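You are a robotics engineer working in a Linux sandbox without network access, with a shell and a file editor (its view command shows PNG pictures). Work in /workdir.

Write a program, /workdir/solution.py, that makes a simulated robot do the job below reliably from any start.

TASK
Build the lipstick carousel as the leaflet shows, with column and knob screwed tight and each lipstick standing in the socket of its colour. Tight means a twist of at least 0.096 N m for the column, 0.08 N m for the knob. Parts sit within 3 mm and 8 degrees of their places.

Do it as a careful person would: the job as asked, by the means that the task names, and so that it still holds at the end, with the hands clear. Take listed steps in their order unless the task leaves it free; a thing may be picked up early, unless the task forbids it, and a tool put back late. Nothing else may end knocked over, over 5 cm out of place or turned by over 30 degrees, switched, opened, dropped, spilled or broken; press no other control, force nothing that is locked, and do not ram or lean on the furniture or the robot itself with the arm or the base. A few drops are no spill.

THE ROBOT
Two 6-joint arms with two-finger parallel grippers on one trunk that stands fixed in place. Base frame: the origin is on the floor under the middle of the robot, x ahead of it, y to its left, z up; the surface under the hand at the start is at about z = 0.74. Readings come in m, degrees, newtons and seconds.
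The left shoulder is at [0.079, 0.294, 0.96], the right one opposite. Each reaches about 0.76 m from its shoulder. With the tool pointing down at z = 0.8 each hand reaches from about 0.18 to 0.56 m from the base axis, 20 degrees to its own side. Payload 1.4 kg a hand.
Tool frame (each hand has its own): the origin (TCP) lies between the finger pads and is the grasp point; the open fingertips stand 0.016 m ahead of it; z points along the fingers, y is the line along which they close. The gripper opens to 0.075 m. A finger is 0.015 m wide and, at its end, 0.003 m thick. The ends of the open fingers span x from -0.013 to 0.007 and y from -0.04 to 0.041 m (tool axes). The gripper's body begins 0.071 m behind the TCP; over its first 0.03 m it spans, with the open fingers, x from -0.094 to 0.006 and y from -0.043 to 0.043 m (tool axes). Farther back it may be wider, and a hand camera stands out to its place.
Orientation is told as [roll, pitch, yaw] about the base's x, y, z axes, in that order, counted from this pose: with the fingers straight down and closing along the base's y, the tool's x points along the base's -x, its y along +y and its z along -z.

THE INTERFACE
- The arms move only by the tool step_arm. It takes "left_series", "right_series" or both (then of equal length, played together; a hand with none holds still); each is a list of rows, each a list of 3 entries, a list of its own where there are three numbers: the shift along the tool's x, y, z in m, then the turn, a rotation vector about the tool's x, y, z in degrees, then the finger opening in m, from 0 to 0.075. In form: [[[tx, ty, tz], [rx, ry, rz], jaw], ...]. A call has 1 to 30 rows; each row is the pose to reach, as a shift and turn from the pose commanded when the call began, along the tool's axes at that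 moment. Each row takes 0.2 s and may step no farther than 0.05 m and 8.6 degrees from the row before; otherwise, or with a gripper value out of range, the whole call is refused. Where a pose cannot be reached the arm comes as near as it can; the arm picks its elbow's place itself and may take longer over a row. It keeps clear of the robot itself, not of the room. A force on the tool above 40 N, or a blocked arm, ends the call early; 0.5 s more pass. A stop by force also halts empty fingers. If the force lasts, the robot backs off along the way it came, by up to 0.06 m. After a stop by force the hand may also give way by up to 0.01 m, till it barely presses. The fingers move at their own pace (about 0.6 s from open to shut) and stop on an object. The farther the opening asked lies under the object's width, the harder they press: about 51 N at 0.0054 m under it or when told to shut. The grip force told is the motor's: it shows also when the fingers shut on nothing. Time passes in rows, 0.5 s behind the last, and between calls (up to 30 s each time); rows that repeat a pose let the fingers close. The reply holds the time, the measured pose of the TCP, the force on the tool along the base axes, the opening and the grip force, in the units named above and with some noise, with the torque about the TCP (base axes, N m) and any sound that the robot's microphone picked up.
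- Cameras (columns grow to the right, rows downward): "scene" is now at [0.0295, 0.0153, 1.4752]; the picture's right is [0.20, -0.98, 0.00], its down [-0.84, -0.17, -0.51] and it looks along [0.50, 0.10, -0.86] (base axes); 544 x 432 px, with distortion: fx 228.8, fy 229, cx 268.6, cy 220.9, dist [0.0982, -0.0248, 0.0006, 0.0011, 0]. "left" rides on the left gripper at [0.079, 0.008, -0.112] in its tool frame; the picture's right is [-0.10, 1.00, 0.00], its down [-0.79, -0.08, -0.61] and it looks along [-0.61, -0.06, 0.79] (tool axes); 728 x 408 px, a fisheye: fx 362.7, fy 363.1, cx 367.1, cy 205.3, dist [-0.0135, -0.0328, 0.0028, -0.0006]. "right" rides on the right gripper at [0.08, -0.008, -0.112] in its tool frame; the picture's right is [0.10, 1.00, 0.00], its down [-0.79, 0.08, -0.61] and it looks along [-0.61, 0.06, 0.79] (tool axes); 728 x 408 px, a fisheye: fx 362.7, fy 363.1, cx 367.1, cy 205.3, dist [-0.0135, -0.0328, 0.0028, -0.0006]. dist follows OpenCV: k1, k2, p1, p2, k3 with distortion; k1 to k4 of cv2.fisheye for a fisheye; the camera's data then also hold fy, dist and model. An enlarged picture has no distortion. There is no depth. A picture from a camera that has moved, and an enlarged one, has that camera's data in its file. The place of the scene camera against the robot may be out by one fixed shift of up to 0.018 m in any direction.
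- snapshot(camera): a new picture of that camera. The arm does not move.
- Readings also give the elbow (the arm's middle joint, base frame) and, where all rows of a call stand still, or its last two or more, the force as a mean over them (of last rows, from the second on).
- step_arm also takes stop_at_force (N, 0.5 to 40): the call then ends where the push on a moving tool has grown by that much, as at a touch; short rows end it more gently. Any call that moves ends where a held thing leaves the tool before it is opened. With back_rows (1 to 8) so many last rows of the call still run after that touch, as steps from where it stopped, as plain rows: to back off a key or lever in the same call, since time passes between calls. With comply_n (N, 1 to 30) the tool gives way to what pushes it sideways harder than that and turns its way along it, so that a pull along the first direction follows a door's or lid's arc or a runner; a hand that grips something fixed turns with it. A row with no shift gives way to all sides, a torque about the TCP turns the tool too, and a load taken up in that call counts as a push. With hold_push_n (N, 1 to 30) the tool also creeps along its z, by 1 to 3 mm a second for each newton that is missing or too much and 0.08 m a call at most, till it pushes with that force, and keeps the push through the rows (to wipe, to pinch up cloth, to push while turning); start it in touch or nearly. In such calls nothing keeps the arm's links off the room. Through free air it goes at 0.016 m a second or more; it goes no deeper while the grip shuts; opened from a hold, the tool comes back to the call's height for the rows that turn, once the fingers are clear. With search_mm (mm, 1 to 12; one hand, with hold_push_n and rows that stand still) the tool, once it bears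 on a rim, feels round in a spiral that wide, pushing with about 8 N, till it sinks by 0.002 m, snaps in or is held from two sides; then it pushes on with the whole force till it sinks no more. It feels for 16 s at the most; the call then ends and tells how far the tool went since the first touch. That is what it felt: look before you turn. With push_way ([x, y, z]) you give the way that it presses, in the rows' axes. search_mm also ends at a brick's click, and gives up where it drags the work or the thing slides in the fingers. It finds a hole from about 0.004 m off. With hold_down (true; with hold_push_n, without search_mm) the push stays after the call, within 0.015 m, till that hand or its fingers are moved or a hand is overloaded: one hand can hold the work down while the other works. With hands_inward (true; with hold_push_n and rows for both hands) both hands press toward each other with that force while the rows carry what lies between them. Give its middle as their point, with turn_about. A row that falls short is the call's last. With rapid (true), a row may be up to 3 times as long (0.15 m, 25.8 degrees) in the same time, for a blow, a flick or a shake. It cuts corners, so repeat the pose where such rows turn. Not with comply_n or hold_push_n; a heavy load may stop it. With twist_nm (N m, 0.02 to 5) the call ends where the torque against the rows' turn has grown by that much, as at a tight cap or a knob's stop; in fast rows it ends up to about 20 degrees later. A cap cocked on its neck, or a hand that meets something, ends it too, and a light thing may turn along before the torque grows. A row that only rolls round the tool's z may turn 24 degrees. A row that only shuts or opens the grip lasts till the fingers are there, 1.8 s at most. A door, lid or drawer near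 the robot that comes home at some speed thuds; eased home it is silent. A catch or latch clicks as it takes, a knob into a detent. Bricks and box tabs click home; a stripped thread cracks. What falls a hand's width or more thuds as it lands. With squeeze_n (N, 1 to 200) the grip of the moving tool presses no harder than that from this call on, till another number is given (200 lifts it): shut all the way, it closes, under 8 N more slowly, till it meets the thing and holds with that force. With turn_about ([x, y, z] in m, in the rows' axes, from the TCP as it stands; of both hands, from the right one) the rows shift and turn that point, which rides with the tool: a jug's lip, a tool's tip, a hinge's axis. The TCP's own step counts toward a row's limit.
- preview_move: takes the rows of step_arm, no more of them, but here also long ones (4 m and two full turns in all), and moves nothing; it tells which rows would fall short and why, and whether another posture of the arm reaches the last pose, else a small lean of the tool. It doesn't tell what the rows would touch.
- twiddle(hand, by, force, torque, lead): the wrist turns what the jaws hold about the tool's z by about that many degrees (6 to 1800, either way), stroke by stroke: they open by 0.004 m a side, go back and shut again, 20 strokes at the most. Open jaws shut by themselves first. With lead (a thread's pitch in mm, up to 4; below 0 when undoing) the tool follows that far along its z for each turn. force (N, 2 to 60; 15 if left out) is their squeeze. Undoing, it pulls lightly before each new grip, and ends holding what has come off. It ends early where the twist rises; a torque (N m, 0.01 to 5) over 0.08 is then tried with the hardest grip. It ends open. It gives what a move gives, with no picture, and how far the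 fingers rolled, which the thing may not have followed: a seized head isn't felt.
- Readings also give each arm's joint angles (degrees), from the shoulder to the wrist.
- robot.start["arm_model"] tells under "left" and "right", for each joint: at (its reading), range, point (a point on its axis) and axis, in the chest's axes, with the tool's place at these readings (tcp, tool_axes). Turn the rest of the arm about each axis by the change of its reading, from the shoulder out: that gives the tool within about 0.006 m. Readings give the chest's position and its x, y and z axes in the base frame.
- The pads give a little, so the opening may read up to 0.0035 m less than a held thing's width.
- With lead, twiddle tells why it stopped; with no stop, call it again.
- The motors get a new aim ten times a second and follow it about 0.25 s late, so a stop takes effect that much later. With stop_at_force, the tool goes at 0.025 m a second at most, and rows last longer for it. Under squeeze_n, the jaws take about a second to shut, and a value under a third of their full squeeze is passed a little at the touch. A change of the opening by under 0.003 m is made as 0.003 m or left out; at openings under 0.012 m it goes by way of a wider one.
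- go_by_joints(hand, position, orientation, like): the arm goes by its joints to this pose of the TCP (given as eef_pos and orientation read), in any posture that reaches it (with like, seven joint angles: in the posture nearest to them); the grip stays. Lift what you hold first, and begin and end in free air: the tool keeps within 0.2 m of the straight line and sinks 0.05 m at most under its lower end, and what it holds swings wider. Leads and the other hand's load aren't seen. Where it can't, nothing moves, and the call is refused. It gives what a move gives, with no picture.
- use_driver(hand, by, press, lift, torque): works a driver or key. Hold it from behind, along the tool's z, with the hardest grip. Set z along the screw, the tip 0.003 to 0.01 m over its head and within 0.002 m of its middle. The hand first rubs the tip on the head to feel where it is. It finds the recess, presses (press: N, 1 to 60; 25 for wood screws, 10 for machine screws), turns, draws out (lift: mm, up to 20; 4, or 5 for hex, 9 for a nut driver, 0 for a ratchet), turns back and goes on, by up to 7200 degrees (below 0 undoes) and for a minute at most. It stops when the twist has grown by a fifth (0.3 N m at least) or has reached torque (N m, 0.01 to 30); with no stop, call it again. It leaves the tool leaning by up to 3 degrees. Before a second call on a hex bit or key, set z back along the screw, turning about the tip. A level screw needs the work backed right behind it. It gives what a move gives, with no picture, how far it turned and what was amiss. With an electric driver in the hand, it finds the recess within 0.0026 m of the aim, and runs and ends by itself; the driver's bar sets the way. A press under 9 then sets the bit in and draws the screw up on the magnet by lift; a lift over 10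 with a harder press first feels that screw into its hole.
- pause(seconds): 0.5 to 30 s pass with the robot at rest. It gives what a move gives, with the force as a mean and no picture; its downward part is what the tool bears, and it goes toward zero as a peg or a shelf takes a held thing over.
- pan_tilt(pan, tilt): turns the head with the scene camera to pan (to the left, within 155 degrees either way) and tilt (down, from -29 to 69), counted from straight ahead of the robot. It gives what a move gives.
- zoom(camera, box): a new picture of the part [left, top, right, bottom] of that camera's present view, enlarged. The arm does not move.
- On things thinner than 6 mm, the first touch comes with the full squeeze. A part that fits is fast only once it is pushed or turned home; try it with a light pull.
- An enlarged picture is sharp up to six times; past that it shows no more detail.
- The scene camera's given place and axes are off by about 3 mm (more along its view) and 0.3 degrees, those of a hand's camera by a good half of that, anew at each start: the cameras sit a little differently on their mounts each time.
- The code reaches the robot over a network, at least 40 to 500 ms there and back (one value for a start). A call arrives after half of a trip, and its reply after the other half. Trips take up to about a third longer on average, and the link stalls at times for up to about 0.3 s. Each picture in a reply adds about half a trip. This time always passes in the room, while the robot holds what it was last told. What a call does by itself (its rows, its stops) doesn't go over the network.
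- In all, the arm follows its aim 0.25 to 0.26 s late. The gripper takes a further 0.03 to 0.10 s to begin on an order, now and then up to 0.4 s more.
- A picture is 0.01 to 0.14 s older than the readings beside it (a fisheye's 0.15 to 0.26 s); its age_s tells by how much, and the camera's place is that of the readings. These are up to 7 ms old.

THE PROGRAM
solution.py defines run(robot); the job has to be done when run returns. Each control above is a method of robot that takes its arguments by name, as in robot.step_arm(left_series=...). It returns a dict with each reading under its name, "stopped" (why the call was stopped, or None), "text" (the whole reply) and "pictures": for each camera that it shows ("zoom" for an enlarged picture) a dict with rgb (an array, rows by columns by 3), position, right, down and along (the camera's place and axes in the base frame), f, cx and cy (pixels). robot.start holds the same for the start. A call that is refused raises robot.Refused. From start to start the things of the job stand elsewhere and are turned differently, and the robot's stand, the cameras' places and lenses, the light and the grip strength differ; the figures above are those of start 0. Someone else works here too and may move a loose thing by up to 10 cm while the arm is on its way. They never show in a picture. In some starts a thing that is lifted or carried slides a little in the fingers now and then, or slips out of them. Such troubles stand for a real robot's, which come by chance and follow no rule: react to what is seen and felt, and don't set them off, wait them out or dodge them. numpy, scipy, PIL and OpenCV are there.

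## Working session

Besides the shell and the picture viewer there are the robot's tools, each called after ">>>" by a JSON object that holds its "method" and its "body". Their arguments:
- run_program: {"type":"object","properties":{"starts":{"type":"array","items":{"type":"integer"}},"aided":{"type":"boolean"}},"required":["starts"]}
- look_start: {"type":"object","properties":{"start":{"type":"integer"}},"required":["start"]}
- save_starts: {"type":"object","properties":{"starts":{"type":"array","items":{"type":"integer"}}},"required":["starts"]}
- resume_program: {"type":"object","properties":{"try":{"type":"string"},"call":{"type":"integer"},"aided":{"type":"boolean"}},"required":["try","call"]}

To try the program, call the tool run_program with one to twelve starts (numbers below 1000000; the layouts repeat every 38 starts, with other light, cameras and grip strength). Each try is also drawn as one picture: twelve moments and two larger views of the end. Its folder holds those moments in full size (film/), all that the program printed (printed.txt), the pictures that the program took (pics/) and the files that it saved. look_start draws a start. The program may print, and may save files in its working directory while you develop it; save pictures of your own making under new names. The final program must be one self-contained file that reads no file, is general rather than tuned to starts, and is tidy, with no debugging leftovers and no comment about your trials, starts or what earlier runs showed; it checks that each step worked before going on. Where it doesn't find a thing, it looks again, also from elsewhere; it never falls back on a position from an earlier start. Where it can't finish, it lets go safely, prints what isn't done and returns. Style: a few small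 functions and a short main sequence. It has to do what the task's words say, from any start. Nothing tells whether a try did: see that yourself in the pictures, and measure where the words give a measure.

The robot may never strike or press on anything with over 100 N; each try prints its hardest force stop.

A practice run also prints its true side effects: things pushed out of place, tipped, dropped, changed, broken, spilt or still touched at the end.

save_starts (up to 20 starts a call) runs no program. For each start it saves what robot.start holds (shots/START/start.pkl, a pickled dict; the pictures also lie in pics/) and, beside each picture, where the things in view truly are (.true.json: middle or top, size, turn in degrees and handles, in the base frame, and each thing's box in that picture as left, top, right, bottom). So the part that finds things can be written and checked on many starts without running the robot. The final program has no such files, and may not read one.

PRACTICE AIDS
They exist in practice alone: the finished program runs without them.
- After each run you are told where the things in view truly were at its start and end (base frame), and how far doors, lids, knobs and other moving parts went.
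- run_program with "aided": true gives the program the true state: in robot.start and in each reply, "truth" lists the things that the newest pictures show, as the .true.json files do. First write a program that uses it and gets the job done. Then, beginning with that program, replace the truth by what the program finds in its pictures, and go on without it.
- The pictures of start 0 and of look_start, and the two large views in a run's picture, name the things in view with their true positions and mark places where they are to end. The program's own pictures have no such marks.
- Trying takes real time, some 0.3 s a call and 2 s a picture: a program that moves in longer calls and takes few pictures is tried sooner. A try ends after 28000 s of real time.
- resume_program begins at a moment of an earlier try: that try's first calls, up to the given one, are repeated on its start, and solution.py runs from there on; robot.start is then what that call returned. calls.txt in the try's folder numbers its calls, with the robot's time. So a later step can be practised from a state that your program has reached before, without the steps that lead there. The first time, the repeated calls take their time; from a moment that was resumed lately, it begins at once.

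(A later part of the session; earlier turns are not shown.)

```bash
cd /workdir; cat src/60_bench* src/65_search*
```

```text
# ---------------------------------------------------------------- the work place

LOW_SPACE = (Shape().box((-235, -560, -200), (300, 560, 95)), HERE)
UNKNOWN_LEAFLET = (Shape().box((0, -400, -300), (300, 400, 0)), shift(0.115) @ SLOPE)


class Bench:
    """The robot at its table, and what it knows of the things there."""

    def __init__(self, robot):
        self.robot, self.arms = robot, [Arm(robot, "left"), Arm(robot, "right")]
        self.leaflet, self.views, self.sockets = UNKNOWN_LEAFLET, [], {}
        self.parts = [Part(kind) for kind in [DIVIDER] * 4 + LIPSTICKS + [LOWER_TIER, UPPER_TIER, COLUMN, KNOB, RING]]
        self.parts.append(Part(FOOT, "built", HERE))
        self.stand_at(HERE)

    def part(self, kind):
        return next(part for part in self.parts if part.kind is kind)

    def parts_that_are(self, *states):
        return [part for part in self.parts if part.state in states]

    def other(self, arm):
        return self.arms[arm is self.arms[0]]

    def things(self, *but):
        """All that stands still and that an arm has to keep clear of."""
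        parts = [(part.kind.shape, part.pose) for part in self.parts_that_are("loose", "built") if part not in but]
        return [(BOARD, HERE), (ROOM, HERE), (STAND, self.base), self.leaflet, *parts]

    def hiders(self, *but):
        """All that may hide something in a view, where the arms are masked."""
        held = [(arm.part.kind.shape, arm.held) for arm in self.arms if arm.part not in (None, *but)]
        return self.things(*but) + held

    def stand_at(self, base):
        self.base = base
        for arm in self.arms:
            arm.shoulder = base @ SHOULDERS[arm.side]
        for arm in self.arms:
            self.other(arm).fellow = arm.body(arm.home, gripper_balls(OPEN))

    def scene_view(self, reply):
        """The scene camera's view in a reply, placed as it is told, with the robot masked out."""
        picture = reply["pictures"]["scene"]
        view = View(picture, self.base @ camera_place(picture), colour_cast(picture))
        for arm in self.arms:
            view.mask(arm.outlines(), 3)
        view.mask([carry(self.base, grid([-0.08, 0.175], np.linspace(-0.43, 0.43, 5), [0.86]))], 0)
        return view

    def find_own_place(self):
        """Finds the board with the scene camera, then with each hand's camera."""
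        board = find_board(self.scene_view(self.robot.start))
        for arm in self.arms:
            arm.follow([arm.q, HOME])
        for pan in (0, 30, -15):
            if board is None:
                self.arms[0].follow([self.arms[0].q, HOME + [pan * DEG, 0, 0, 0, 0, 0]])
                if "head pan, tilt" in self.robot.start:
                    self.robot.pan_tilt(pan=pan, tilt=55)
                board = find_board(self.scene_view(self.robot.snapshot(camera="scene")))
        if board is None:
            raise Trouble("the board is not to be seen")
        self.stand_at(inv(frame(Z, board[:3, 3], board[:3, 0])))
        for arm in self.arms:
            arm.calibration = Calibration(arm.shoulder)
        offsets = []
        for arm in self.arms:
            self.calibrate(arm)
            offsets.append((arm.tool - arm.shoulder @ arm.read)[:3, 3])
        self.stand_at(pose(at=0.8 * np.mean(offsets, 0)) @ self.base)

    def calibrate(self, arm):
        """Learns where an arm truly is from two looks at the foot that agree."""
        seen = []
        for _ in range(6):
            seen.append(self.look_at([0, -0.04, 0], [arm], 0.33, self.views[-2:]).located)
            if seen[-2:] == [True, True]:
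                return
            if seen[-2:] == [True, False]:
                arm.calibration = Calibration(arm.shoulder)
        raise Trouble(f"the {arm.side} camera does not find the board")

    def route(self, arm, tool):
        """A clear way to a pose, high if it can be, or None."""
        other = self.other(arm)
        things = self.things() + [other.body(other.tool, other.balls())]
        for shunned, margin in (([LOW_SPACE], 22 * MM), ([], 22 * MM), ([], 12 * MM), ([], 5 * MM)):
            route = arm.route(tool, things, shunned, margin) if arm.reach(tool[None]) > -1 * DEG else None
            if route is not None:
                return route
        return None

    def go(self, arm, tool):
        route = self.route(arm, tool)
        if route is None:
            raise Trouble(f"there is no clear way for the {arm.side} arm")
        arm.follow(route)

    def park(self, arm):
        """Brings an empty hand to its place of rest."""
        if not arm.part:
            if np.abs(arm.q - HOME).max() > 8 * DEG:
                self.go(arm, arm.home)
            arm.opening = OPEN

    def travel(self, arm, tool):
        """Like go; for more than a short way the other arm makes room first."""
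        if arm.miss(tool) > 20 * MM:
            self.park(self.other(arm))
        self.go(arm, tool)

    def look(self, arm):
        """A view of a hand's camera, placed by the board if that is in it.

        Loose parts that it should show and does not are lost.
        """
        view = arm.picture()
        view.mask(self.other(arm).outlines(), 2)
        view.arm, view.located = arm, arm.locate(view, self.hiders()[2:])
        self.views = self.views[-23:] + [view]
        for part in [] if self.parts_that_are("lost") else self.parts_that_are("loose"):
            if part.alarms < 3 and view.pixel_size(part.middle) < 1.1 * MM and is_gone(part, view, self.hiders(part)):
                part.state, part.alarms = "lost", part.alarms + 1
        return view

    def outlooks(self, arm, target, distance, busy=()):
        """Poses of the tool that point its camera at a place from about this distance and that are
        clear of busy things too, the ways from the place to the camera, and the merits of the poses."""
        around, steep, farther = grid(np.arange(24) * 15 * DEG, np.arange(10, 66, 9) * DEG, [1, 1.2, 1.45]).T
        tools = pose(at=target) @ spin(Z, around) @ DOWN @ spin(Y, 26 * DEG - steep)
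        tools = tools @ pose(at=np.outer(-distance * farther, spin(Y, -26 * DEG)[:3, 2]) - arm.mount[:3, 3])
        good = arm.reach(tools) > 2 * DEG
        good[good] = arm.room(tools[good], [*self.things(), LOW_SPACE, *busy], arm.balls()) > 25 * MM
        tools = tools[good]
        merits = 4 * (1 - farther[good]) - norm((arm.joints(tools) - arm.q) * STRIDES, axis=1)
        return tools, unit(carry(tools, arm.mount[:3, 3]) - target), merits

    def look_at(self, target, arms=None, distance=0.27, earlier=()):
        """Takes a look at a place from a new side, with the one of the arms that suits best."""
        options = []
        for arm in arms or self.arms:
            tools, ways, merits = self.outlooks(arm, target, distance)
            sight = clearance(target + ways[:, None] * np.linspace(0.05, 0.2, 12)[:, None], self.things()).min(1)
            merits += 10 * sight - np.abs(np.arccos(ways[:, 2]) - 28 * DEG)
            for view in earlier:
                merits -= np.exp(-(norm(ways - unit(view.place[:3, 3] - target), axis=1) / 0.4) ** 2)
            options += [(merit, arm, tool) for merit, tool in zip(merits, tools)]
        if not options:
            raise Trouble("there is no outlook on that place")
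        _, arm, tool = max(options, key=lambda option: option[0])
        self.travel(arm, tool)
        return self.look(arm)

    def watch(self, arm, sink):
        """A list with the other arm's view from the side of what an arm holds, if there is one to be had.

        The other arm leaves room for the first to sink so far and to draw back.
        """
        other, low = self.other(arm), shift(z=-sink) @ arm.tool
        busy = [arm.body(tool, arm.balls(), 60 * MM) for tool in (arm.tool, low, low @ BACK)]
        tools, ways, merits = self.outlooks(other, arm.held[:3, 3], 0.28, busy)
        points = carry(arm.held, arm.part.kind.inside[:25])
        hiders = [*self.things(), (Shape().of_balls(gripper_balls(arm.width)), arm.tool)]
        shown = np.array([in_sight(eye, points, hiders).mean() for eye in carry(tools, other.mount[:3, 3])])
        merits += np.log(shown + 0.05) + 2 * np.abs(ways @ arm.tool[:3, 1])
        for tool in tools[np.argsort(-merits)[:2]]:
            route = self.route(other, tool)
            if route is not None:
                other.follow(route)
                return [self.look(other)]
        return []
# ---------------------------------------------------------------- keeping track of the parts

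TABLE_SPACE = np.array([(-0.23, -0.54, TABLE), (0.33, 0.54, 0.076)])
SURVEY = np.array([(-0.12, 0), (-0.12, 0.18), (-0.12, 0.36), (0.12, 0.36), (0.12, 0.18)])


def survey(bench, scatter):
    """Looks over the whole table, and finds the leaflet."""
    bench.views = []
    for arm, side in zip(bench.arms[::-1], (-1, 1)):
        for x, y in SURVEY + RANDOM.uniform(-scatter, scatter, SURVEY.shape):
            with contextlib.suppress(Trouble):
                bench.look_at([x if abs(y) > 0.1 else side * x, side * y, 0], [arm], 0.29 + scatter / 2)
    leaflet = find_leaflet(bench.views) if bench.leaflet is UNKNOWN_LEAFLET else None
    if leaflet is not None:
        bench.leaflet = LEAFLET, leaflet


def space_round(place, reach):
    return np.clip(place + np.outer([-1, 1], [reach, reach, 1]), TABLE_SPACE[0], TABLE_SPACE[1] + 0.11 * Z)


def best_fit(bench, part, hull):
    """Where the recent views show a part best. It is sought first where it was, in its seat and in the rack."""
    kind, hiders = part.kind, bench.things()
    slots = [shift(x * MM, y * MM) for x, y in RACK if kind is DIVIDER]
    slots = [T for T in slots if clearance(carry(T, [[0, 0, 0.04]]), hiders) > 5 * MM]
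    usual = [(T, True, [(kind.shape, U) for U in slots if U is not T], 0) for T in slots]
    if part.pose is not None:
        seat = seat_for(bench, part).nearest(part.pose)
        usual[:0] = [(T, flat, [], 0.7) for T, flat in ((part.pose, part.flat), (seat, False))
                     if norm((T - part.pose)[:2, 3]) < 50 * MM]
    for T, flat, neighbours, least in usual:
        fit = fit_part(kind, [(lean, flat) for lean in T @ kind.leans], bench.views, hiders + neighbours)
        if fit and fit.sure and fit.share > least:
            return fit
    return find_part(kind, hull, bench.views, hiders)


def search(bench, space, bold=False):
    """Finds lost parts in a space from the recent views, with closer looks at those in doubt.

    A bold search in the end makes do with a likely place.
    """
    hull = Hull(bench.views, *space, bench.things())
    for looks in (0, 3):
        for part in bench.parts_that_are("lost"):
            fit = best_fit(bench, part, hull)
            for _ in range(looks):
                if fit and not fit.sure and (fit.share > 0.2 or fit.colour > 0.5):
                    middle = (fit.pose @ part.kind.middle)[:3, 3]
                    bench.look_at(middle, None, 0.22, best_views(bench.views, part.kind, fit.pose))
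                    near = Hull(bench.views, *space_round(middle, 0.04 + part.kind.size), bench.things())
                    fit = best_fit(bench, part, near)
            if fit and (fit.sure or fit.likely and bold and looks):
                for other in bench.parts_that_are("loose"):
                    if room_for(part.kind.skin, fit.pose, [(other.kind.shape, other.pose)]) < -3 * MM:
                        other.state = "lost"
                part.state, part.pose, part.flat, part.new = "loose", fit.pose, fit.flat, True
                hull.clear([(part.kind.shape, part.pose)])


def search_round(bench, part):
    """Looks for a part round where it was last, and sees to the parts that it may have moved there."""
    bench.views, place = [], part.middle * [1, 1, 0]
    for _ in range(3):
        bench.look_at(place, None, 0.3, bench.views)
    search(bench, space_round(place, 0.13 + part.kind.size))
    for other in bench.parts_that_are("loose") if part.state == "loose" else ():
        if other is not part and norm(other.middle - part.middle) < 0.04 + part.kind.size + other.kind.size:
            with contextlib.suppress(Trouble):
                see_part(bench, other, best_views(bench.views, other.kind, other.pose), 1.5 * MM)


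def find_lost(bench):
    """Looks for the lost parts: first round where they were last, then all over the table."""
    sought = []
    for part in bench.parts * 2:
        if part.state == "lost" and part.pose is not None and part not in sought:
            sought.append(part)
            search_round(bench, part)
    for bold in (False, True):
        if bench.parts_that_are("lost"):
            survey(bench, bold * 50 * MM)
            search(bench, TABLE_SPACE, bold)
    for part in bench.parts_that_are("lost"):
        part.state = "missing"


def see_part(bench, part, views, doubt, least=0.42):
    """Corrects a loose part's pose by views. Returns the share of its edges that they bear out.

    One view alone is not trusted to find a part that has moved, unless that lies flat.
    """
    if not views:
        return 0
    kind, hiders, slop = part.kind, bench.hiders(part), slop_for(views)
    near, far = (kind.doubt(part.pose, move, part.flat) for move in (doubt, 7 * MM))
    fit = max((Fit(kind.shape, T, near, views, hiders, 4 * MM, slop=slop) for T in part.pose @ kind.leans),
              key=lambda fit: fit.merit)
    if fit.share < (0.6 if part.flat else 0.45) and (part.flat or len(views) > 1):
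        fit = track(kind, fit.pose, near, far, views, hiders)
    if fit.share < least:
        part.state = "lost"
        raise Trouble(f"the {kind.name} is not where it should be")
    part.state, part.pose = "loose", fit.pose
    return fit.share


def see_grip(bench, arm, views):
    """Corrects the grip by views of the held part, which may have turned and slid in the fingers."""
    tool, held = arm.tool, arm.held
    to_part = repivot((held - tool)[:3, 3])
    near, far = (to_part @ spread([stiff, turn, stiff], [move, move / 8, move], tool[:3, :3]) @ to_part.T
                 for stiff, turn, move in ((0.7 * DEG, 1.5 * DEG, 0.8 * MM), (0.3 * DEG, 8 * DEG, 4 * MM)))
    fit = track(arm.part.kind, held, near + spread(0, 0.4 * MM), far, views, bench.things(),
                0.65 if len(views) > 1 else 0.4)
    arm.grip = inv(fit.pose) @ tool


def follow_carousel(bench, views):
    """Corrects the built parts by views: the foot may slide, and the tiers may turn."""
    built = bench.parts_that_are("built")
    plates = [part for part in built if part.kind in (FOOT, LOWER_TIER, UPPER_TIER)]
    plate = max(plates, key=lambda part: part.middle[2])
    near, far = (spread([0.15 * DEG, 0.15 * DEG, 2 * DEG], [move, move, height])
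                 for move, height in ((1.5 * MM, 0.8 * MM), (8 * MM, 0.1 * MM)))
    fit = track(plate.kind, plate.pose, near, far, views, bench.hiders(plate))
    if fit.share < 0.25 and fit.total > 150 * len(views):
        raise Trouble("the carousel is not where it should be")
    if fit.share < 0.35 or fit.count < 30:
        return False
    change = frame(Z, [*fit.pose[:2, 3], plate.pose[2, 3]], fit.pose[:3, 0]) @ inv(plate.pose)
    level, slide = plate.pose[2, 3], pose(at=(change @ plate.pose - plate.pose)[:3, 3])
    for part in built:
        part.pose = (change if part.pose[2, 3] >= level else slide) @ part.pose
    return True


def read_collars(bench):
    """Finds out from the colours of the collars which socket each lipstick belongs in."""
    tier, views, match = bench.part(UPPER_TIER), [], np.zeros((5, 5))
    for _ in range(5):
        view = bench.look_at(tier.middle, None, 0.2, views)
        views.append(view)
        if follow_carousel(bench, [view]):
            for socket, collar in enumerate(carry(tier.pose, COLLARS.reshape(-1, 3)).reshape(COLLARS.shape)):
                shown = view.shows(collar) & in_sight(view.place[:3, 3], collar + 1 * MM * Z, bench.things(tier))
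                pixels = view.project(collar)[shown]
                match[socket] += [view.pick(view.likeness(kind.colour), pixels).sum() / len(collar) for kind in LIPSTICKS]
        sockets = linear_sum_assignment(-np.log(match.T + 0.01))[1]
        plain = (match.argmax(1)[sockets] == range(5)) & (match[sockets, range(5)] > 0.3)
        if len(views) > 1 and plain.sum() >= 4:
            bench.sockets = dict(zip(LIPSTICKS, SOCKETS[sockets] * MM))
            return
    raise Trouble("the colours of the collars are not plain")
```

```bash
cd /workdir; cat src/68_planning* src/50_arm*
```

```text
# ---------------------------------------------------------------- planning a part's way

class Seat:
    """Where a part may be put: poses told from the part that bears it, and how deep it goes in."""

    def __init__(self, base, places, depth=0.0):
        self.base, self.depth, self.rise = base, depth, max(depth + 18 * MM, 30 * MM)
        self.own_places = places.reshape(-1, 4, 4)

    @property
    def places(self):
        return self.base.pose @ self.own_places

    def nearest(self, T):
        return self.places[norm(gap(self.places, T) * np.repeat([0.03, 1], 3), axis=1).argmin()]

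    def has(self, part):
        """Whether a part stands in this seat."""
        tilt, off = norm((part.pose - self.nearest(part.pose))[:3, 2:], axis=0)
        return tilt < 8 * DEG and off < 2.8 * MM


GROUND = Part(None, "built", HERE)
CAROUSEL = (Shape().tube(78, 0, 90).tube(58, 0, 183), HERE)
# On the post, in millimetres: the height at which a part comes to rest, and how far it sinks to it.
ON_POST = {RING: (16, 50), LOWER_TIER: (24, 42), COLUMN: (60, 6), UPPER_TIER: (106, 36), KNOB: (140, 2)}
TIGHT = {COLUMN: 56 * MM, KNOB: 131 * MM}
PITCH = 1.5 * MM
ROWS_A_TURN = 48
DETOUR = 2.0


def free_slots(bench, divider, base, slots, depth):
    """Those of the slots that no other divider fills, as a seat."""
    others = [thing for thing in bench.things(divider) if thing[0] is DIVIDER.shape]
    free = clearance(carry(base.pose @ slots, 30 * MM * Z), others) > 10 * MM
    return Seat(base, slots[free][:, None] @ turns(360, 180), depth)


def seat_for(bench, part):
    """A part's seat in the carousel. Till the collars are read, a lipstick's is only near its true one."""
    kind = part.kind
    if kind is DIVIDER:
        return free_slots(bench, part, bench.part(LOWER_TIER), turns(360, 90) @ shift(45 * MM, 0, 5 * MM), 10 * MM)
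    if kind in bench.sockets:
        return Seat(bench.part(UPPER_TIER), shift(*bench.sockets[kind], 5 * MM) @ turns(360, ROUND), 17 * MM)
    height, depth = ON_POST.get(kind, (111, 17))
    return Seat(bench.part(FOOT), shift(z=height * MM) @ turns(360, ROUND), depth * MM)


def stations(bench, part):
    """Poses in which a part can be set down, on free spots well within reach."""
    kind, things = part.kind, bench.things(part) + [CAROUSEL]
    x, y = grid(np.arange(-0.165, 0.1, 0.015), np.arange(-0.42, 0.43, 0.015)).T
    spots = np.column_stack([x, y, np.where(beyond_board(x, y) > 0, TABLE, 0)])[np.abs(beyond_board(x, y)) > kind.size]
    disc = np.vstack([(kind.size + 6 * MM) * share * circle(20) for share in (0.3, 0.65, 1)]) + 4 * MM * Z
    spots = spots[clearance(spots[:, None] + disc, things).min(1) > 3.5 * MM]
    room = clearance(spots + 25 * MM * Z, things[2:], kind.size + 60 * MM) + RANDOM.uniform(0, 10 * MM, len(spots))
    awkward = [np.abs(norm((spots - arm.shoulder[:3, 3])[:, :2], axis=1) - 0.34) for arm in bench.arms]
    chosen = list({spot for some in awkward for spot in peaks(spots, room - 0.5 * some, 4, 0.07)})
    rests = np.concatenate([turns(360, 30) @ kind.postures[-1][0], STANDING])
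    return (pose(at=spots[chosen])[:, None] @ rests).reshape(-1, 4, 4)


def best(found):
    return max(found, key=lambda move: move.merit, default=None)


def takeable(bench, part):
    """The grips that a hand may get on a part as it lies; where those are few, from a denser set."""
    starts = part.kind.alike(part.pose)
    for dense in ((), (9000,)):
        grips = grips_for(part.kind, *dense)
        merits = np.hstack([Access(arm, grips, starts, bench.things(part), LIFT).merits for arm in bench.arms])
        grips = grips[merits.max(1) > NO_WAY]
        if len(grips) > 150:
            break
    return grips


def best_move(bench, part, seat, grips):
    """The best way for one of the arms to take a part straight to a seat, or None."""
    ways = grips, part.kind.alike(part.pose), seat.places, bench.things(part), seat.rise
    return best(move for arm in bench.arms for move in moves(arm, *ways))


def best_place(bench, arm, seat, wish=HERE):
    """The place in a seat to which the arm can bring what it holds, if it can the one wished for, or None."""
    grips = np.array([(arm.grip, arm.span, 0)], GRIP)
    access = Access(arm, grips, seat.places, bench.things(), seat.rise)
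    loose = [(part.kind.shape, part.pose) for part in bench.parts_that_are("loose")]
    access.merits[0, room_for(arm.part.kind.skin, seat.places, loose) < 0] = NO_WAY
    access.confirm(grips["merit"])
    if access.merits.max(initial=NO_WAY) == NO_WAY:
        return None
    return seat.places[(access.merits[0] + 20 * (seat.places == seat.nearest(wish)).all((1, 2))).argmax()]


def best_detour(bench, part, seat, first_grips):
    """The first move of the best way to a seat by way of stations, with the whole way's merit."""
    kind, things, stops = part.kind, bench.things(part), stations(bench, part)
    grips = np.concatenate([RANDOM.permutation(some)[:200] for some in (first_grips, grips_for(kind))])
    edges = NO_WAY
    for arm in bench.arms:
        accesses = [Access(arm, grips, kind.alike(T), things + [CAROUSEL], LIFT) for T in stops]
        for ends in ((kind.alike(part.pose), things, LIFT), (seat.places, things, seat.rise)):
            accesses.append(Access(arm, grips, *ends))
            accesses[-1].confirm(grips["merit"], 4000)
        merits = np.array([access.merits.max(1) for access in accesses]) + grips["merit"] / 2
        edges = np.maximum(edges, (merits[:, None] + merits).max(2))
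    first, edges[-2] = edges[-2, :-2].copy(), NO_WAY
    rest = -dijkstra(DETOUR - edges.T, indices=len(stops) + 1)[:-2]
    found = []
    for stop in np.argsort(-first - rest)[:8]:
        if first[stop] + rest[stop] > NO_WAY and len(found) < 3:
            move = best_move(bench, part, Seat(GROUND, kind.alike(stops[stop])), first_grips)
            found += [move._replace(merit=move.merit + rest[stop])] if move else []
    return best(found)


def best_handover(bench, divider, seat):
    """The best two moves by which one hand lifts a divider and the other takes it on to a seat, or None."""
    things, found = bench.things(divider), []
    for giver, side in zip(bench.arms, (-1, 1)):
        x, y, yaw, lean = grid([0.32, 0.38], [-0.05, 0.05], [-30, 0, 30], [35, 50]).T
        meetings = bench.base @ shift(x, y, 0.94) @ spin(Z, yaw * DEG) @ spin(X, -side * lean * DEG)
        starts = DIVIDER.alike(divider.pose)
        for first in moves(giver, passing_grips(), starts, np.concatenate(meetings[:, None] @ turns(360, 180)), things, 0)[:4]:
            busy = giver.body(first.goal @ first.grip["tool"], gripper_balls(first.grip["width"]))
            second = moves(bench.other(giver), grips_for(DIVIDER), DIVIDER.alike(first.goal)[:2], seat.places,
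                           things + [busy], seat.rise)
            found += [(first, move) for move in second[:1]]
    return max(found, key=lambda pair: pair[0].merit + pair[1].merit, default=None)


def in_the_way(bench, part):
    """Whether the finished carousel would touch a part, or hinder the hands from taking it."""
    kind, things = part.kind, bench.things(part) + [CAROUSEL]
    room = room_for(kind.skin, part.pose, [CAROUSEL], 0.1)
    if not 8 * MM < room < 0.09:
        return room < 0.09
    for arm in bench.arms:
        access = Access(arm, grips_for(kind), kind.alike(part.pose), things, LIFT)
        access.confirm(access.grips["merit"])
        if (access.merits.max(1) + access.grips["merit"]).max() > -2:
            return False
    return True


def longest_run(good):
    """The indices of the longest unbroken run of good places round a circle."""
    order = np.roll(np.arange(len(good)), -np.argmin(good))
    return max(np.split(order, np.flatnonzero(~good[order])), key=len)[1:]


def best_stroke(bench, part):
    """The arm and the grip that can turn a part farthest clockwise, and the tool's way, told from the part."""
    places = shift(z=TIGHT[part.kind] - part.pose[2, 3]) @ part.pose @ turns(-360, -360 / ROWS_A_TURN)
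    grips, options = grips_for(part.kind), []
    grips = grips[(grips["width"] > 22 * MM) & (grips["tool"][:, 2, 2] < -np.cos(35 * DEG))]
    grips = RANDOM.permutation(grips)[:150]
    for arm in bench.arms:
        access = Access(arm, grips, places, bench.things(part), 0)
        access.confirm(grips["merit"], access.merits.size)
        for grip, merits in zip(grips, access.merits):
            run = longest_run(merits > -2.5)
            if len(run) > 8:
                merit = 3 * np.log(len(run)) + grip["merit"] + merits[run].mean()
                options.append((merit, arm, grip["width"], inv(places[0]) @ places[run] @ grip["tool"]))
    if not options:
        raise Trouble(f"no hand can turn the {part.kind.name}")
    return max(options, key=lambda option: option[0])[1:]
# ---------------------------------------------------------------- moving an arm

HOME = np.array([0, -25, 22, -17, 0, 0]) * DEG
STRIDES = np.array([0.4, 0.4, 0.35, 0.25, 0.2, 0.12])
MOST_LAG = np.r_[[1.2 * DEG] * 3, [14 * MM] * 3]


def camera_place(picture):
    place = pose(at=picture["position"])
    place[:3, :3] = Rotation.from_matrix(np.column_stack([picture[key] for key in ("right", "down", "along")])).as_matrix()
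    return place


class Arm:
    """One arm with its gripper and camera. Poses given to it are true ones, in the board's frame."""

    def __init__(self, robot, side):
        self.robot, self.side, self.read = robot, side, None
        self.calibration, self.shoulder = Calibration(SHOULDERS[side]), SHOULDERS[side]
        self.take_in(robot.start)
        self.aim, self.lag, self.opening = self.read, np.zeros(6), OPEN
        self.part, self.grip, self.span, self.fellow = None, None, OPEN, None
        picture = robot.start["pictures"][side]
        self.mount = true_mount([picture], inv(SHOULDERS[side] @ self.read) @ camera_place(picture))
        self.cast = colour_cast(picture)

    def take_in(self, reply, way=()):
        """Keeps the readings of a reply. way holds the poses that the motors were led through."""
        read = pose(at=reply[self.side + "_eef_pos"])
        read[:3, :3] = Rotation.from_euler("xyz", reply[self.side + "_orientation"], degrees=True).as_matrix()
        read = inv(SHOULDERS[self.side]) @ read @ DOWN
        q = joints_for(read)
        if self.read is not None:
            passed = [p for p in map(joints_for, way) if abs(p[0] - q[0]) > 0.3 * DEG]
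            self.calibration.moved([self.q, *passed, q])
        self.read, self.q = read, q
        self.width, self.twist = reply[self.side + "_gripper_width"], reply[self.side + "_torque"][2]

    @property
    def tool(self):
        return self.calibration.tool(self.q)

    @property
    def held(self):
        """The pose of the part in the fingers."""
        return self.tool @ inv(self.grip)

    @property
    def home(self):
        return self.shoulder @ link_frames(HOME)[-1]

    def joints(self, tools):
        return joints_for(inv(self.shoulder) @ tools)

    def drive(self, tools, rest=1, touch=False):
        """Leads the tool through poses, one in each row.

        It aims off by as much as the motors lagged behind after the last move without touch.
        """
        aims = nudge(self.calibration.reading_for(np.array([*tools, *[tools[-1]] * rest])), self.lag)
        while len(aims):
            aims = np.concatenate([between(a, b, 45 * MM, 8 * DEG) for a, b in zip([self.aim, *aims], aims)])
            batch = np.array_split(aims, -(-len(aims) // 30))[0]
            self.play(batch)
            aims = aims[len(batch):]
        if not touch:
            self.lag = np.clip(gap(self.read, self.aim), -MOST_LAG, MOST_LAG)
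            self.aim = nudge(self.read, self.lag)

    def play(self, aims):
        """One call with a row for each aim. Where the arm falls short, its aim is where it got to."""
        rows = [[twist[3:].tolist(), (twist[:3] / DEG).tolist(), float(self.opening)]
                for twist in gap(HERE, inv(self.aim) @ aims)]
        reply = self.robot.step_arm(**{self.side + "_series": rows})
        self.take_in(reply, () if reply["stopped"] else nudge(aims, -self.lag))
        if reply["stopped"]:
            self.aim = self.read
            raise Trouble(f"the {self.side} arm was {reply['stopped']}")
        self.aim = nudge(self.read, self.lag) if "out of reach" in reply["text"] else aims[-1]
        if self.part and not self.holds():
            raise Trouble(f"the {self.part.kind.name} has left the fingers")

    def move(self, tool, step=15 * MM, touch=False):
        """Moves the tool along a straight line."""
        self.drive(between(self.tool, tool, step), touch=touch)

    def miss(self, tool):
        """How far the tool is from a pose, turns counted at a finger's length."""
        off = gap(self.tool, tool)
        return max(norm(off[3:]), 0.06 * norm(off[:3]))

    def settle(self, tool, within, step=8 * MM):
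        """Moves the tool through free air, again if need be, till it is at this pose."""
        for _ in range(3):
            if self.miss(tool) > within:
                self.move(tool, step)
        if self.miss(tool) > within + 3 * MM:
            raise Trouble(f"the {self.side} hand does not get to its place")

    def jaws(self, opening, rest=2, **options):
        self.opening = float(np.clip(opening, 0, OPEN))
        rows = [[[0, 0, 0], [0, 0, 0], self.opening]] * (1 + rest)
        self.take_in(self.robot.step_arm(**{self.side + "_series": rows}, **options))

    def holds(self):
        """Whether the fingers are shut on something."""
        return self.opening == 0 and self.width > 0.9 * MM

    def balls(self):
        """The gripper as it is now with what it holds, in the tool's frame."""
        balls = gripper_balls(max(self.width, self.opening))
        if self.part:
            skin = self.part.kind.skin.copy()
            skin[:, :3] = carry(inv(self.grip), skin[:, :3])
            balls = np.vstack([balls, skin])
        return balls

    def all_balls(self, tool, hand):
        """The balls of the links and of a hand, in the board's frame, with the tool at a pose."""
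        centres = np.vstack([carry(self.shoulder, arm_centres(self.joints(tool))), carry(tool, hand[:, :3])])
        return np.column_stack([centres, np.r_[ARM_BALLS[:, 4] * MM, hand[:, 3]]])

    def body(self, tool, hand, links=20 * MM):
        """The whole arm as a thing, with the margin that the robot keeps between its arms."""
        balls = self.all_balls(tool, hand)
        balls[:, 3] += np.where(np.arange(len(balls)) < len(ARM_BALLS), links, 20 * MM)
        return Shape().of_balls(balls), HERE

    def outlines(self):
        """Sets of points whose convex hulls cover the arm as it stands."""
        balls, ways = self.all_balls(self.tool, gripper_balls(self.width)), unit(grid(*[[-1, 0, 1]] * 3))
        return ([carry(self.tool, points) for points in gripper_outlines(self.width)]
                + [ball[:3] + 1.15 * ball[3] * ways for ball in balls if ball[3] > 16 * MM])

    def room(self, tools, things, balls, most=30 * MM):
        """How far arm and balls stay clear of things, and of the other arm's place of rest, at each pose."""
        things = [*things, self.fellow]
        centres, radii = carry(self.shoulder, arm_centres(self.joints(tools))), ARM_BALLS[:, 4] * MM
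        links = (clearance(centres, things, most + radii) - radii).min(-1)
        camera = carry(tools, self.mount[:3, 3] - 10 * MM * Z)[..., None, :]
        itself = (norm(centres[..., :7, :] - camera, axis=-1) - radii[:7]).min(-1) - 28 * MM
        return np.minimum(np.minimum(links, itself), room_for(balls, tools, things, most))

    def reach(self, tools):
        """How far the joints, true and as read, are from their limits with the tool at each pose."""
        room = joint_room(self.joints(tools))
        near = room > 0
        if near.any():
            readings = self.calibration.reading_for(tools[near], 2)
            room[near] = np.minimum(room[near], joint_room(joints_for(readings)) + 4 * DEG)
        return room

    def route(self, tool, things, shunned, margin):
        """Joint angles between which the arm can go straight to a pose, or None.

        It keeps a margin to things, and out of the shunned ones but for a steep way in or out.
        """
        tools, balls = np.array([self.tool, tool]), self.balls()
        ends, outward = self.joints(tools), np.array([[0.03], [0.07], [0.12]])
        exits = self.joints(np.concatenate([*(shift(z=outward) @ tools), *(tools @ shift(z=-outward))]))

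        def room(q):
            return np.array([self.room(self.shoulder @ link_frames(q)[-1], some, balls) for some in (things, shunned)])

        def free(q):
            away = np.maximum(cdist(q * STRIDES, ends * STRIDES) - 0.02, 0)
            need = room_at_ends[:, None] - 1.5 * MM + np.multiply.outer([4 * margin, 0.3], away)
            return (room(q) >= np.minimum(need.min(2), [[margin], [0]])).all(0)

        room_at_ends = room(ends)
        for scatter in (0.04, 0.08, 0.15, 0.25):
            mixed = ends[0] + np.outer(RANDOM.uniform(0, 1, 70), ends[1] - ends[0])
            mixed[:20] = np.repeat(ends, 10, 0)
            lifted = nudge(link_frames(mixed)[-1], RANDOM.normal(0, scatter / 2, (70, 6)) * [4, 4, 4, 0.6, 0.6, 1])
            nodes = np.clip(np.vstack([exits, joints_for(shift(z=scatter) @ lifted)]), LIMITS[:, 0], LIMITS[:, 1])
            nodes = np.vstack([ends, nodes[free(nodes)]])
            cost, known = cdist(nodes * STRIDES, nodes * STRIDES) + 0.02, set()
            for _ in range(60):
                length, before = dijkstra(cost, indices=1, return_predecessors=True)
                if not np.isfinite(length[0]):
                    break
                path = [0]
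                while path[-1] != 1:
                    path.append(before[path[-1]])
                for a, b in set(zip(path, path[1:])) - known:
                    if not free(np.linspace(nodes[a], nodes[b], int(2 + cost[a, b] / 0.01))).all():
                        cost[a, b] = cost[b, a] = np.inf
                        break
                    known.add((a, b))
                else:
                    return nodes[path]
        return None

    def follow(self, route):
        """Goes from one set of joint angles to the next, slowing down at each."""
        way = []
        for a, b in zip(route, route[1:]):
            count = int(2 + max(norm((b - a) * STRIDES) / 0.03, np.abs(b - a).max() / (5.5 * DEG)))
            share = np.arange(1, count + 1) / count
            way += list(a + np.outer(share - np.sin(2 * np.pi * share) / 12, b - a))
        self.drive(self.shoulder @ link_frames(np.array(way))[-1], rest=2)

    def picture(self):
        """A view from the hand's camera once the arm has come to rest, placed as the motors tell."""
        for _ in range(8):
            before = self.tool
            self.take_in(self.robot.pause(seconds=0.5))
            if self.miss(before) < 0.5 * MM:
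                break
        picture = self.robot.snapshot(camera=self.side)["pictures"][self.side]
        return hand_view(picture, self.tool, self.mount, self.width, self.cast)

    def locate(self, view, hiders):
        """Learns from the board in a view of its own camera where the tool truly is."""
        to_camera = repivot((view.place - self.tool)[:3, 3])
        info = locate_camera(view, 1.5 * to_camera @ self.calibration.tool_doubt(self.q) @ to_camera.T, hiders)
        if info is not None:
            self.calibration.learn(self.q, view.place @ inv(self.mount), 4 * to_camera.T @ info @ to_camera)
        view.place = self.tool @ self.mount
        return info is not None
```

```bash
cd /workdir; export PYTHONPATH=$PYTHONPATH:/workdir/tools OMP_NUM_THREADS=1; ls runs/037_start12 | head -50; grep -n "call 7[5-9][0-9]" runs/037_start12/log.txt | cut -c1-260 | head -40; sed -n '765,778p' runs/037_start12/calls.txt | cut -c1-260; cat tools/devrun.py
```

```text
calls.txt
cp_126.pkl
cp_15.pkl
cp_159.pkl
cp_196.pkl
cp_227.pkl
cp_258.pkl
cp_268.pkl
cp_293.pkl
cp_327.pkl
cp_383.pkl
cp_417.pkl
cp_446.pkl
cp_533.pkl
cp_540.pkl
cp_567.pkl
cp_591.pkl
cp_613.pkl
cp_641.pkl
cp_66.pkl
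cp_664.pkl
cp_687.pkl
cp_711.pkl
cp_737.pkl
cp_766.pkl
cp_769.pkl
cp_770.pkl
cp_771.pkl
cp_772.pkl
cp_773.pkl
cp_774.pkl
cp_775.pkl
cp_804.pkl
cp_96.pkl
cp_end.pkl
cp_s47.pkl
cp_s591.pkl
cp_v101.pkl
cp_v112.pkl
cp_v126.pkl
cp_v130.pkl
cp_v141.pkl
cp_v159.pkl
cp_v164.pkl
cp_v175.pkl
cp_v192.pkl
cp_v196.pkl
cp_v199.pkl
cp_v210.pkl
cp_v227.pkl
156: take brown lipstick left call 766 merit -0.7 w 19 at [-11.0,0.0,44.0] tilts 33 57 from [-131.0,389.0,-2.0] to [-37.0,22.0,111.0] 0
158: !! take call 769: the left arm was stopped in row 10 (left hand): the arm was blocked; the commanded pose is now the measured one
159: take brown lipstick left call 769 merit -0.7 w 19 at [-11.0,0.0,44.0] tilts 33 57 from [-131.0,389.0,-2.0] to [-37.0,22.0,111.0] 0
161: !! take call 770: the left arm was stopped in row 3 (left hand): the arm was blocked (forearm on something outside); the commanded pose is now the measured one
162: take brown lipstick left call 770 merit -0.7 w 19 at [-11.0,0.0,44.0] tilts 33 57 from [-131.0,389.0,-2.0] to [-37.0,22.0,111.0] 0
164: !! take call 771: the left arm was stopped in row 3 (left hand): the arm was blocked; the commanded pose is now the measured one
165: take brown lipstick left call 771 merit -0.7 w 19 at [-11.0,0.0,44.0] tilts 33 57 from [-131.0,389.0,-2.0] to [-37.0,22.0,111.0] 0
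167: !! take call 772: the left arm was stopped in row 3 (left hand): the arm was blocked; the commanded pose is now the measured one
168: take brown lipstick left call 772 merit -0.7 w 19 at [-11.0,0.0,44.0] tilts 33 57 from [-131.0,389.0,-2.0] to [-37.0,22.0,111.0] 0
170: !! take call 773: the left arm was stopped in row 3 (left hand): the arm was blocked; the commanded pose is now the measured one
171: take brown lipstick left call 773 merit -0.7 w 19 at [-11.0,0.0,44.0] tilts 33 57 from [-131.0,389.0,-2.0] to [-37.0,22.0,111.0] 0
173: !! take call 774: the left arm was stopped in row 3 (left hand): the arm was blocked; the commanded pose is now the measured one
174: take brown lipstick left call 774 merit -0.7 w 19 at [-11.0,0.0,44.0] tilts 33 57 from [-131.0,389.0,-2.0] to [-37.0,22.0,111.0] 0
176: !! take call 775: the left arm was stopped in row 3 (left hand): the arm was blocked; the commanded pose is now the measured one
177: take brown lipstick left call 775 merit -0.7 w 19 at [-11.0,0.0,44.0] tilts 33 57 from [-131.0,389.0,-2.0] to [-37.0,22.0,111.0] 0
765 1645.3 s pause
766 1645.5 s snapshot
767 1650.5 s step_arm
768 1654.8 s step_arm
769 1657.4 s step_arm
770 1659.2 s step_arm
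771 1661.1 s step_arm
772 1662.9 s step_arm
773 1664.6 s step_arm
774 1666.5 s step_arm
775 1668.3 s step_arm
776 1671.2 s step_arm
777 1672.3 s pause
778 1672.5 s snapshot
# ---- development harness
import pickle, time, os, sys, traceback, json
np.set_printoptions(linewidth=200,suppress=True,precision=2)
LOG=open('log.txt','w')
def log(*a): print(*a,file=LOG,flush=True)
class Spy:
    def __init__(s,r): s.r=r; s.start=r.start; s.Refused=r.Refused; s.n=0; s.hist=[]; s.clock=0; s.pics=0; s.last=None
    def __getattr__(s,n):
        f=getattr(s.r,n)
        def g(**kw):
            r=f(**kw); s.n+=1; s.clock=r.get('clock',s.clock); s.last=r
            if n in('snapshot','zoom'): s.seen=r.get('truth'); s.pics+=1; s.hist.append(s.seen)
            if r.get('stopped'): log('   stopped',s.n,r['stopped'][11:].replace('the torque grew by the amount asked','torque')[:70].split(';')[0])
            if 'out of reach' in r.get('text','') and n=='step_arm': log('   SHORT',s.n,r['text'][r['text'].index('out of reach')+12:][:200].replace(', approached as far as the arm can: ','').split('\n')[0])
            return r
        return g
KINDS={k.name:k for k in [FOOT,RING,LOWER_TIER,UPPER_TIER,DIVIDER,COLUMN,KNOB]+LIPSTICKS}
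class Pk(pickle.Pickler):
    def persistent_id(s,o):
        if isinstance(o,Kind): return o.name
        if isinstance(o,Spy): return 'robot'
        if o is LEAFLET: return 'LEAFLET'
        if o is UNKNOWN_LEAFLET: return 'UNKNOWN_LEAFLET'
def checkpoint(bench,name,views=0):
    v=bench.views; bench.views=[dict(vars(w),maps={},arm=bench.arms.index(w.arm),rgb=cv2.imencode('.png',w.rgb)[1],masked=cv2.imencode('.png',w.masked)[1]) for w in v[len(v)-min(views,len(v)):]]
    st=dict(vars(bench),seen=getattr(bench.robot,'seen',None)); st['arms']=[dict(vars(a),calibration=vars(a.calibration),part=a.part and bench.parts.index(a.part),reply=None,fellow=None) for a in bench.arms]; st['parts']=[vars(p) for p in bench.parts]; st['n']=bench.robot.n
    with open(f'cp_{name}.pkl','wb') as f: Pk(f).dump(st)
    bench.views=v
def restore(robot,path):
    class U(pickle.Unpickler):
        def persistent_load(s,i): return robot if i=='robot' else KINDS.get(i) or globals()[i]
    st=U(open(path,'rb')).load(); b=Bench.__new__(Bench); robot.n=st.pop('n')
    def mk(c,d): o=c.__new__(c); o.__dict__.update(d); return o
    st['parts']=[mk(Part,{'new':False,'alarms':0}|d) for d in st['parts']]
    st['arms']=[mk(Arm,dict({'lag':np.zeros(6)}|d,calibration=mk(Calibration,d['calibration']),part=None if d['part'] is None else st['parts'][d['part']])) for d in st['arms']]
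    if len(st['parts'])<15: st['parts'].append(Part(FOOT,'built',np.eye(4)))
    st['views']=[mk(View,dict(d,arm=st['arms'][d['arm']],rgb=cv2.imdecode(d['rgb'],-1),masked=cv2.imdecode(d['masked'],-1))) for d in st['views']]
    robot.seen=st.pop('seen',None); st.setdefault('sockets',{}); b.__dict__.update(st); b.stand_at(b.base); return b
def true_board(robot):
    o=[o for o in robot.start['truth'] if o['name']=='carousel foot'][0]
    return shift(*o['centre'][:2],.752)@spin(Z,(o['yaw']+90)*DEG)
def vs_truth(bench,kind,T):
    """estimate minus truth (mm), tilt est/true"""
    c=(T@kind.middle)[:3,3]; L=[o for o in (getattr(bench.robot,'seen',None) or []) if o['name'] in kind.name]
    if not L: return None
    Bi=inv(bench.TB); o=min(L,key=lambda o:norm(carry(Bi,o['centre'])-c))
    return ((c-carry(Bi,o['centre']))/MM).round(1).tolist(),round(float(np.degrees(np.arccos(np.clip(T[2,2],-1,1)))),1),o['tilt']
def keep(view,name): checkpoint(B,f'v{name}',1)
U=np.repeat([1/DEG,1/MM],3)
def r1(v,n=1): return str(np.round(v,n).tolist()).replace(' ','')
def tr(robot,*names): return ' '.join(f"{o['name'][-6:]}{r1(carry(inv(B.TB),o['centre'])/MM,0)}y{o['yaw']:.0f}t{o['tilt']}" for o in getattr(robot,'seen',None) or [] if any(n in o['name'] for n in names))
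def tilt(T): return round(np.degrees(np.arccos(np.clip(-T[2,2],-1,1))))
B=None
def hook(name,before=None,after=None):
    f=globals()[name]
    @functools.wraps(f)
    def g(*a,**k):
        c=before and before(*a,**k)
        try: r=f(*a,**k)
        except Trouble as e:
            if not getattr(e,'told',0): e.told=1; log(f' !! {name} call {B.robot.n}: {e}')
            raise
        after and after(r,c,*a,**k); return r
    globals()[name]=g
def trace(bench):
    global B; B=bench; R=bench.robot
    if 'truth' in R.start and not hasattr(bench,'TB'): bench.TB=true_board(R)
    F=lambda f:f'{f.share:.2f}/{f.total}'
    force=lambda a:r1(R.last[a.side+'_force'],0)
    def begin(b,step,*p):
        checkpoint(b,str(R.n)); log(f'## {b.step} {step.__name__} {p and p[0].kind.name} call {R.n} t {R.clock:.0f}')
    hook('insist',begin)
    hook('advance',lambda b,p:checkpoint(b,str(R.n)),lambda r,c,b,p:r or log('   no way for',p.kind.name))
    hook('move_aside',lambda b,p:log('   aside',p.kind.name))
    hook('hand_over',lambda b,p,s:log('   hand over',p.kind.name))
    hook('find_lost',lambda b:[p for p in b.parts if p.state=='lost'],lambda r,c,b:c and log(f' found call {R.n}',[(p.kind.name[:6],p.state[0],p.pose is not None and r1(p.middle/MM,0),p.pose is not None and 180-tilt(p.pose),int(p.flat)) for p in c]))
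    hook('take',lambda b,p,m,*x:log(f' take {p.kind.name} {m.arm.side} call {R.n} merit {m.merit:.1f} w {m.grip["width"]/MM:.0f} at {r1(m.grip["tool"][:3,3]/MM,0)} tilts {tilt(m.start@m.grip["tool"])} {tilt(m.goal@m.grip["tool"])} from {r1(m.start[:3,3]/MM,0)} to {r1(m.goal[:3,3]/MM,0)} {180-tilt(m.goal)}'))
    hook('pinch',None,lambda r,c,arm,s:abs(arm.width-arm.span+.001)>.0012 and log(f'   pinch {arm.width/MM:.1f}'))
    last={}
    loc=lambda v:''.join(w.arm.side[0] if w.located else w.arm.side[0].upper() for w in v)
    hook('see_grip',lambda b,a,v:(a.held,checkpoint(b,f'v{R.n}',len(v))),lambda f,c,b,a,v:log(f'   grip {R.n}',r1(gap(c[0],a.held)*U),F(last[a.part.kind]),loc(v),vs_truth(B,a.part.kind,a.held) or ''))
    hook('track',None,lambda f,c,k,*a:last.update({k:f}))
    dabs=[]
    hook('touch_down',None,lambda r,c,a,t,d:dabs.append(round(r/MM,1)))
    hook('feel_in',lambda a,*x:(dabs.clear(),a.grip),lambda r,c,a,m,d,w:log('   dabs',r1(dabs),r1(gap(a.tool@inv(c[1]),a.held)[3:]/MM)))
    tw=[]
    hook('turn',None,lambda r,c,a,w,s,p:(tw.append(round(r,2)),s>15 and (log(f'   twists {tw} squeeze {s}'),tw.clear())))
    hook('see_part',lambda b,p,v,*a:(p.pose,checkpoint(b,f'v{R.n}',len(v))),lambda r,c,b,p,v,*a:log(f'   part {R.n}',r1(gap(c[0],p.pose)*U),f'{r:.2f}',loc(v),vs_truth(B,p.kind,p.pose) or ''))
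    def fc(r,c,b,v):
        p=max(c,key=lambda p:p.middle[2]); d=gap(c[p],p.pose)*U
        if last[p.kind].total and(not r or norm(d)>1.5 or last[p.kind].share<.55): log('   carousel',r,r1(d[2:5]),F(last[p.kind]),r1(p.pose[:2,3]/MM),tr(R,'foot'))
    hook('follow_carousel',lambda b,v:{p:p.pose for p in b.parts if p.state=='built' and p.kind in(FOOT,LOWER_TIER,UPPER_TIER)},fc)
    for n in('slip_in','tip_in'): hook(n,None,lambda r,c,a,g,d:r or log('   enter',r,r1(gap(HERE,inv(g)@a.held)*U),force(a)))
    hook('let_go',lambda a:a.part and log('   let go',r1(gap(a.part.pose,a.held)*U),force(a)))
    hook('best_stroke',None,lambda r,c,b,p:log(f' stroke {r[0].side} {7.5*(len(r[2])-1)} deg at {r1(r[2][0][:3,3]/MM,0)} tilt {tilt(r[2][0])}'))
    hook('screw',lambda b,p:log('   before',tr(R,p.kind.name)),lambda r,c,b,p:log('   screwed',tr(R,'foot','column','knob','tier')))
    hook('read_collars',None,lambda r,c,b:log('   sockets',{k.colour:int(norm(SOCKETS*MM-v,axis=1).argmin()) for k,v in b.sockets.items()}))
    hook('search',lambda b,s,*x:checkpoint(b,f's{R.n}',24))
    told=set(); look=Bench.look; pic=Arm.picture
    def look2(b,arm):
        was=[p for p in b.parts if p.state=='loose']; v=look(b,arm)
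        for p in was:
            if p.state=='lost': log(f' !! call {R.n} gone: {p.kind.name}',vs_truth(b,p.kind,p.pose)); keep(v,R.n)
        if all(p.pose is not None for p in b.parts):
            for o in getattr(R,'seen',None) or []:
                c=carry(inv(b.TB),o['centre']); L=[(next((a.held for a in b.arms if a.part is p),p.pose)@p.kind.middle)[:3,3] for p in b.parts if o['name'] in p.kind.name]
                key=(o['name'],*np.round(c/(6*MM)))
                if L and min(norm(c-m) for m in L)>4*MM and key not in told: told.add(key); log(f'   TRUTH call {R.n} {o["name"]} at {r1(c/MM,0)} t{o["tilt"]} off {min(norm(c-m) for m in L)/MM:.0f}')
        return v
    def pic2(a):
        n,T=R.n,a.tool; v=pic(a)
        if R.n>n+2: log(f'   creep call {n}',R.n-n-1,r1(gap(T,a.tool)*U))
        return v
    Bench.look=look2; Arm.picture=pic2
    for n in('put','set_down','build_in','free_hands','best_detour','check'): hook(n)
def verdict(b):
    if not b.robot.seen: return ''
    L=max(b.robot.hist[-4:],key=len); Bi=inv(b.TB); by=lambda n:[(carry(Bi,o['centre'])/MM,o) for o in L if o['name']==n]
    col=by('column')[0][0]; bad=[]
    for n,r,z,k in(('lower tier',0,39,1),('upper tier',0,118,1),('column',0,99,1),('knob',0,145,1),('divider',45,59,4),('lipstick',42,147,5)):
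        if len(by(n))!=k: bad.append(f'{len(by(n))} {n}')
        for c,o in by(n):
            if abs(norm((c-col)[:2])-r)>2 or abs(c[2]-z)>1.2 or o['tilt']>3: bad.append(f"{n} {r1(c-col*[1,1,0],0)} t{o['tilt']}")
    return f"{bad or 'OK'} foot {r1(col[:2],0)}"
def carry_on(bench,skip=0,stop=99):
    trace(bench); steps=[(globals()[s.__name__],*p) for s,*p in steps_for(bench)]
    try:
        if not skip and not hasattr(bench,'placed'): bench.find_own_place(); bench.placed=1
        for k,s in enumerate(steps):
            if skip<=k<stop: bench.step=k; insist(bench,*s)
        log('## DONE',bench.robot.n,bench.robot.clock); print('done',verdict(bench))
    except Trouble as e: print('trouble',bench.step,e)
    except Exception: log(traceback.format_exc()); print('CRASH',traceback.format_exc()[-300:])
    checkpoint(bench,'end')
    with contextlib.suppress(Trouble):
        free_hands(bench)
        for arm in bench.arms: bench.park(arm)
def start_number(robot):
    import glob
    for f in glob.glob('/workdir/shots/*/start.pkl'):
        s=pickle.load(open(f,'rb'))
        if norm(np.subtract(s['left_eef_pos'],robot.start['left_eef_pos']))+norm(np.subtract(s['right_eef_pos'],robot.start['right_eef_pos']))<.002: return int(f.split('/')[-2])
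def inject(bench,slips=(),slide=0.0,moved=(),seed=0):
    """slips, moved: lists of (word, nth take of such a part)"""
    rng=np.random.default_rng(seed); R=bench.robot; count=collections.Counter(); state={'slip':0,'follow':0}
    tk,fo,pl=take,Arm.follow,Arm.play
    def take2(b,part,move,*x):
        word=part.kind.name.split()[-1] if 'tier' not in part.kind.name else part.kind.name.split()[0]; count[word]+=word!='lipstick' or b.step>9; key=(word,count[word])
        if key in moved:
            for _ in range(200):
                d=rng.uniform(.03,.1)*circle(36)[rng.integers(36)]; T=nudge(move.start,np.r_[0,0,rng.normal(0,.3),d])
                if room_for(part.kind.skin,shift(z=.002)@T,b.things(part))>.0015 and move.arm.reach((T@move.grip['tool']@BACK)[None])>0 and move.arm.room((T@move.grip['tool']@BACK)[None],b.things(part),gripper_balls(.04))>.01:
                    log(' INJECT moved',r1(d/MM,0)); move=move._replace(start=T); break
        tk(b,part,move,*x); a=move.arm
        if key in slips: state['slip']=1
        elif rng.uniform()<slide:
            tw=np.r_[a.tool[:3,1]*rng.choice([-1,1])*rng.uniform(5,11)*DEG,0,0,0]; d=Z-(Z@a.tool[:3,1])*a.tool[:3,1]; tw[3:]=unit(d)*rng.uniform(3,7)*MM
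            held=nudge(a.tool,tw)@inv(a.grip); a.grip=inv(held)@a.tool; log(' INJECT slide',r1(tw*U))
    def follow2(a,route):
        state['follow']=1
        try: fo(a,route)
        finally: state['follow']=0
    def play2(a,aims):
        if a.part and state['slip'] and state['follow']:
            state['slip']=0; pl(a,aims[:rng.integers(1,len(aims)+1)]); log(f' INJECT slip call {R.n} at',r1(a.held[:3,3]/MM,0))
            a.jaws(a.width+8*MM,rest=1); a.jaws(0,rest=1); raise Trouble('injected slip')
        pl(a,aims)
    globals()['take']=take2; Arm.follow=follow2; Arm.play=play2
```

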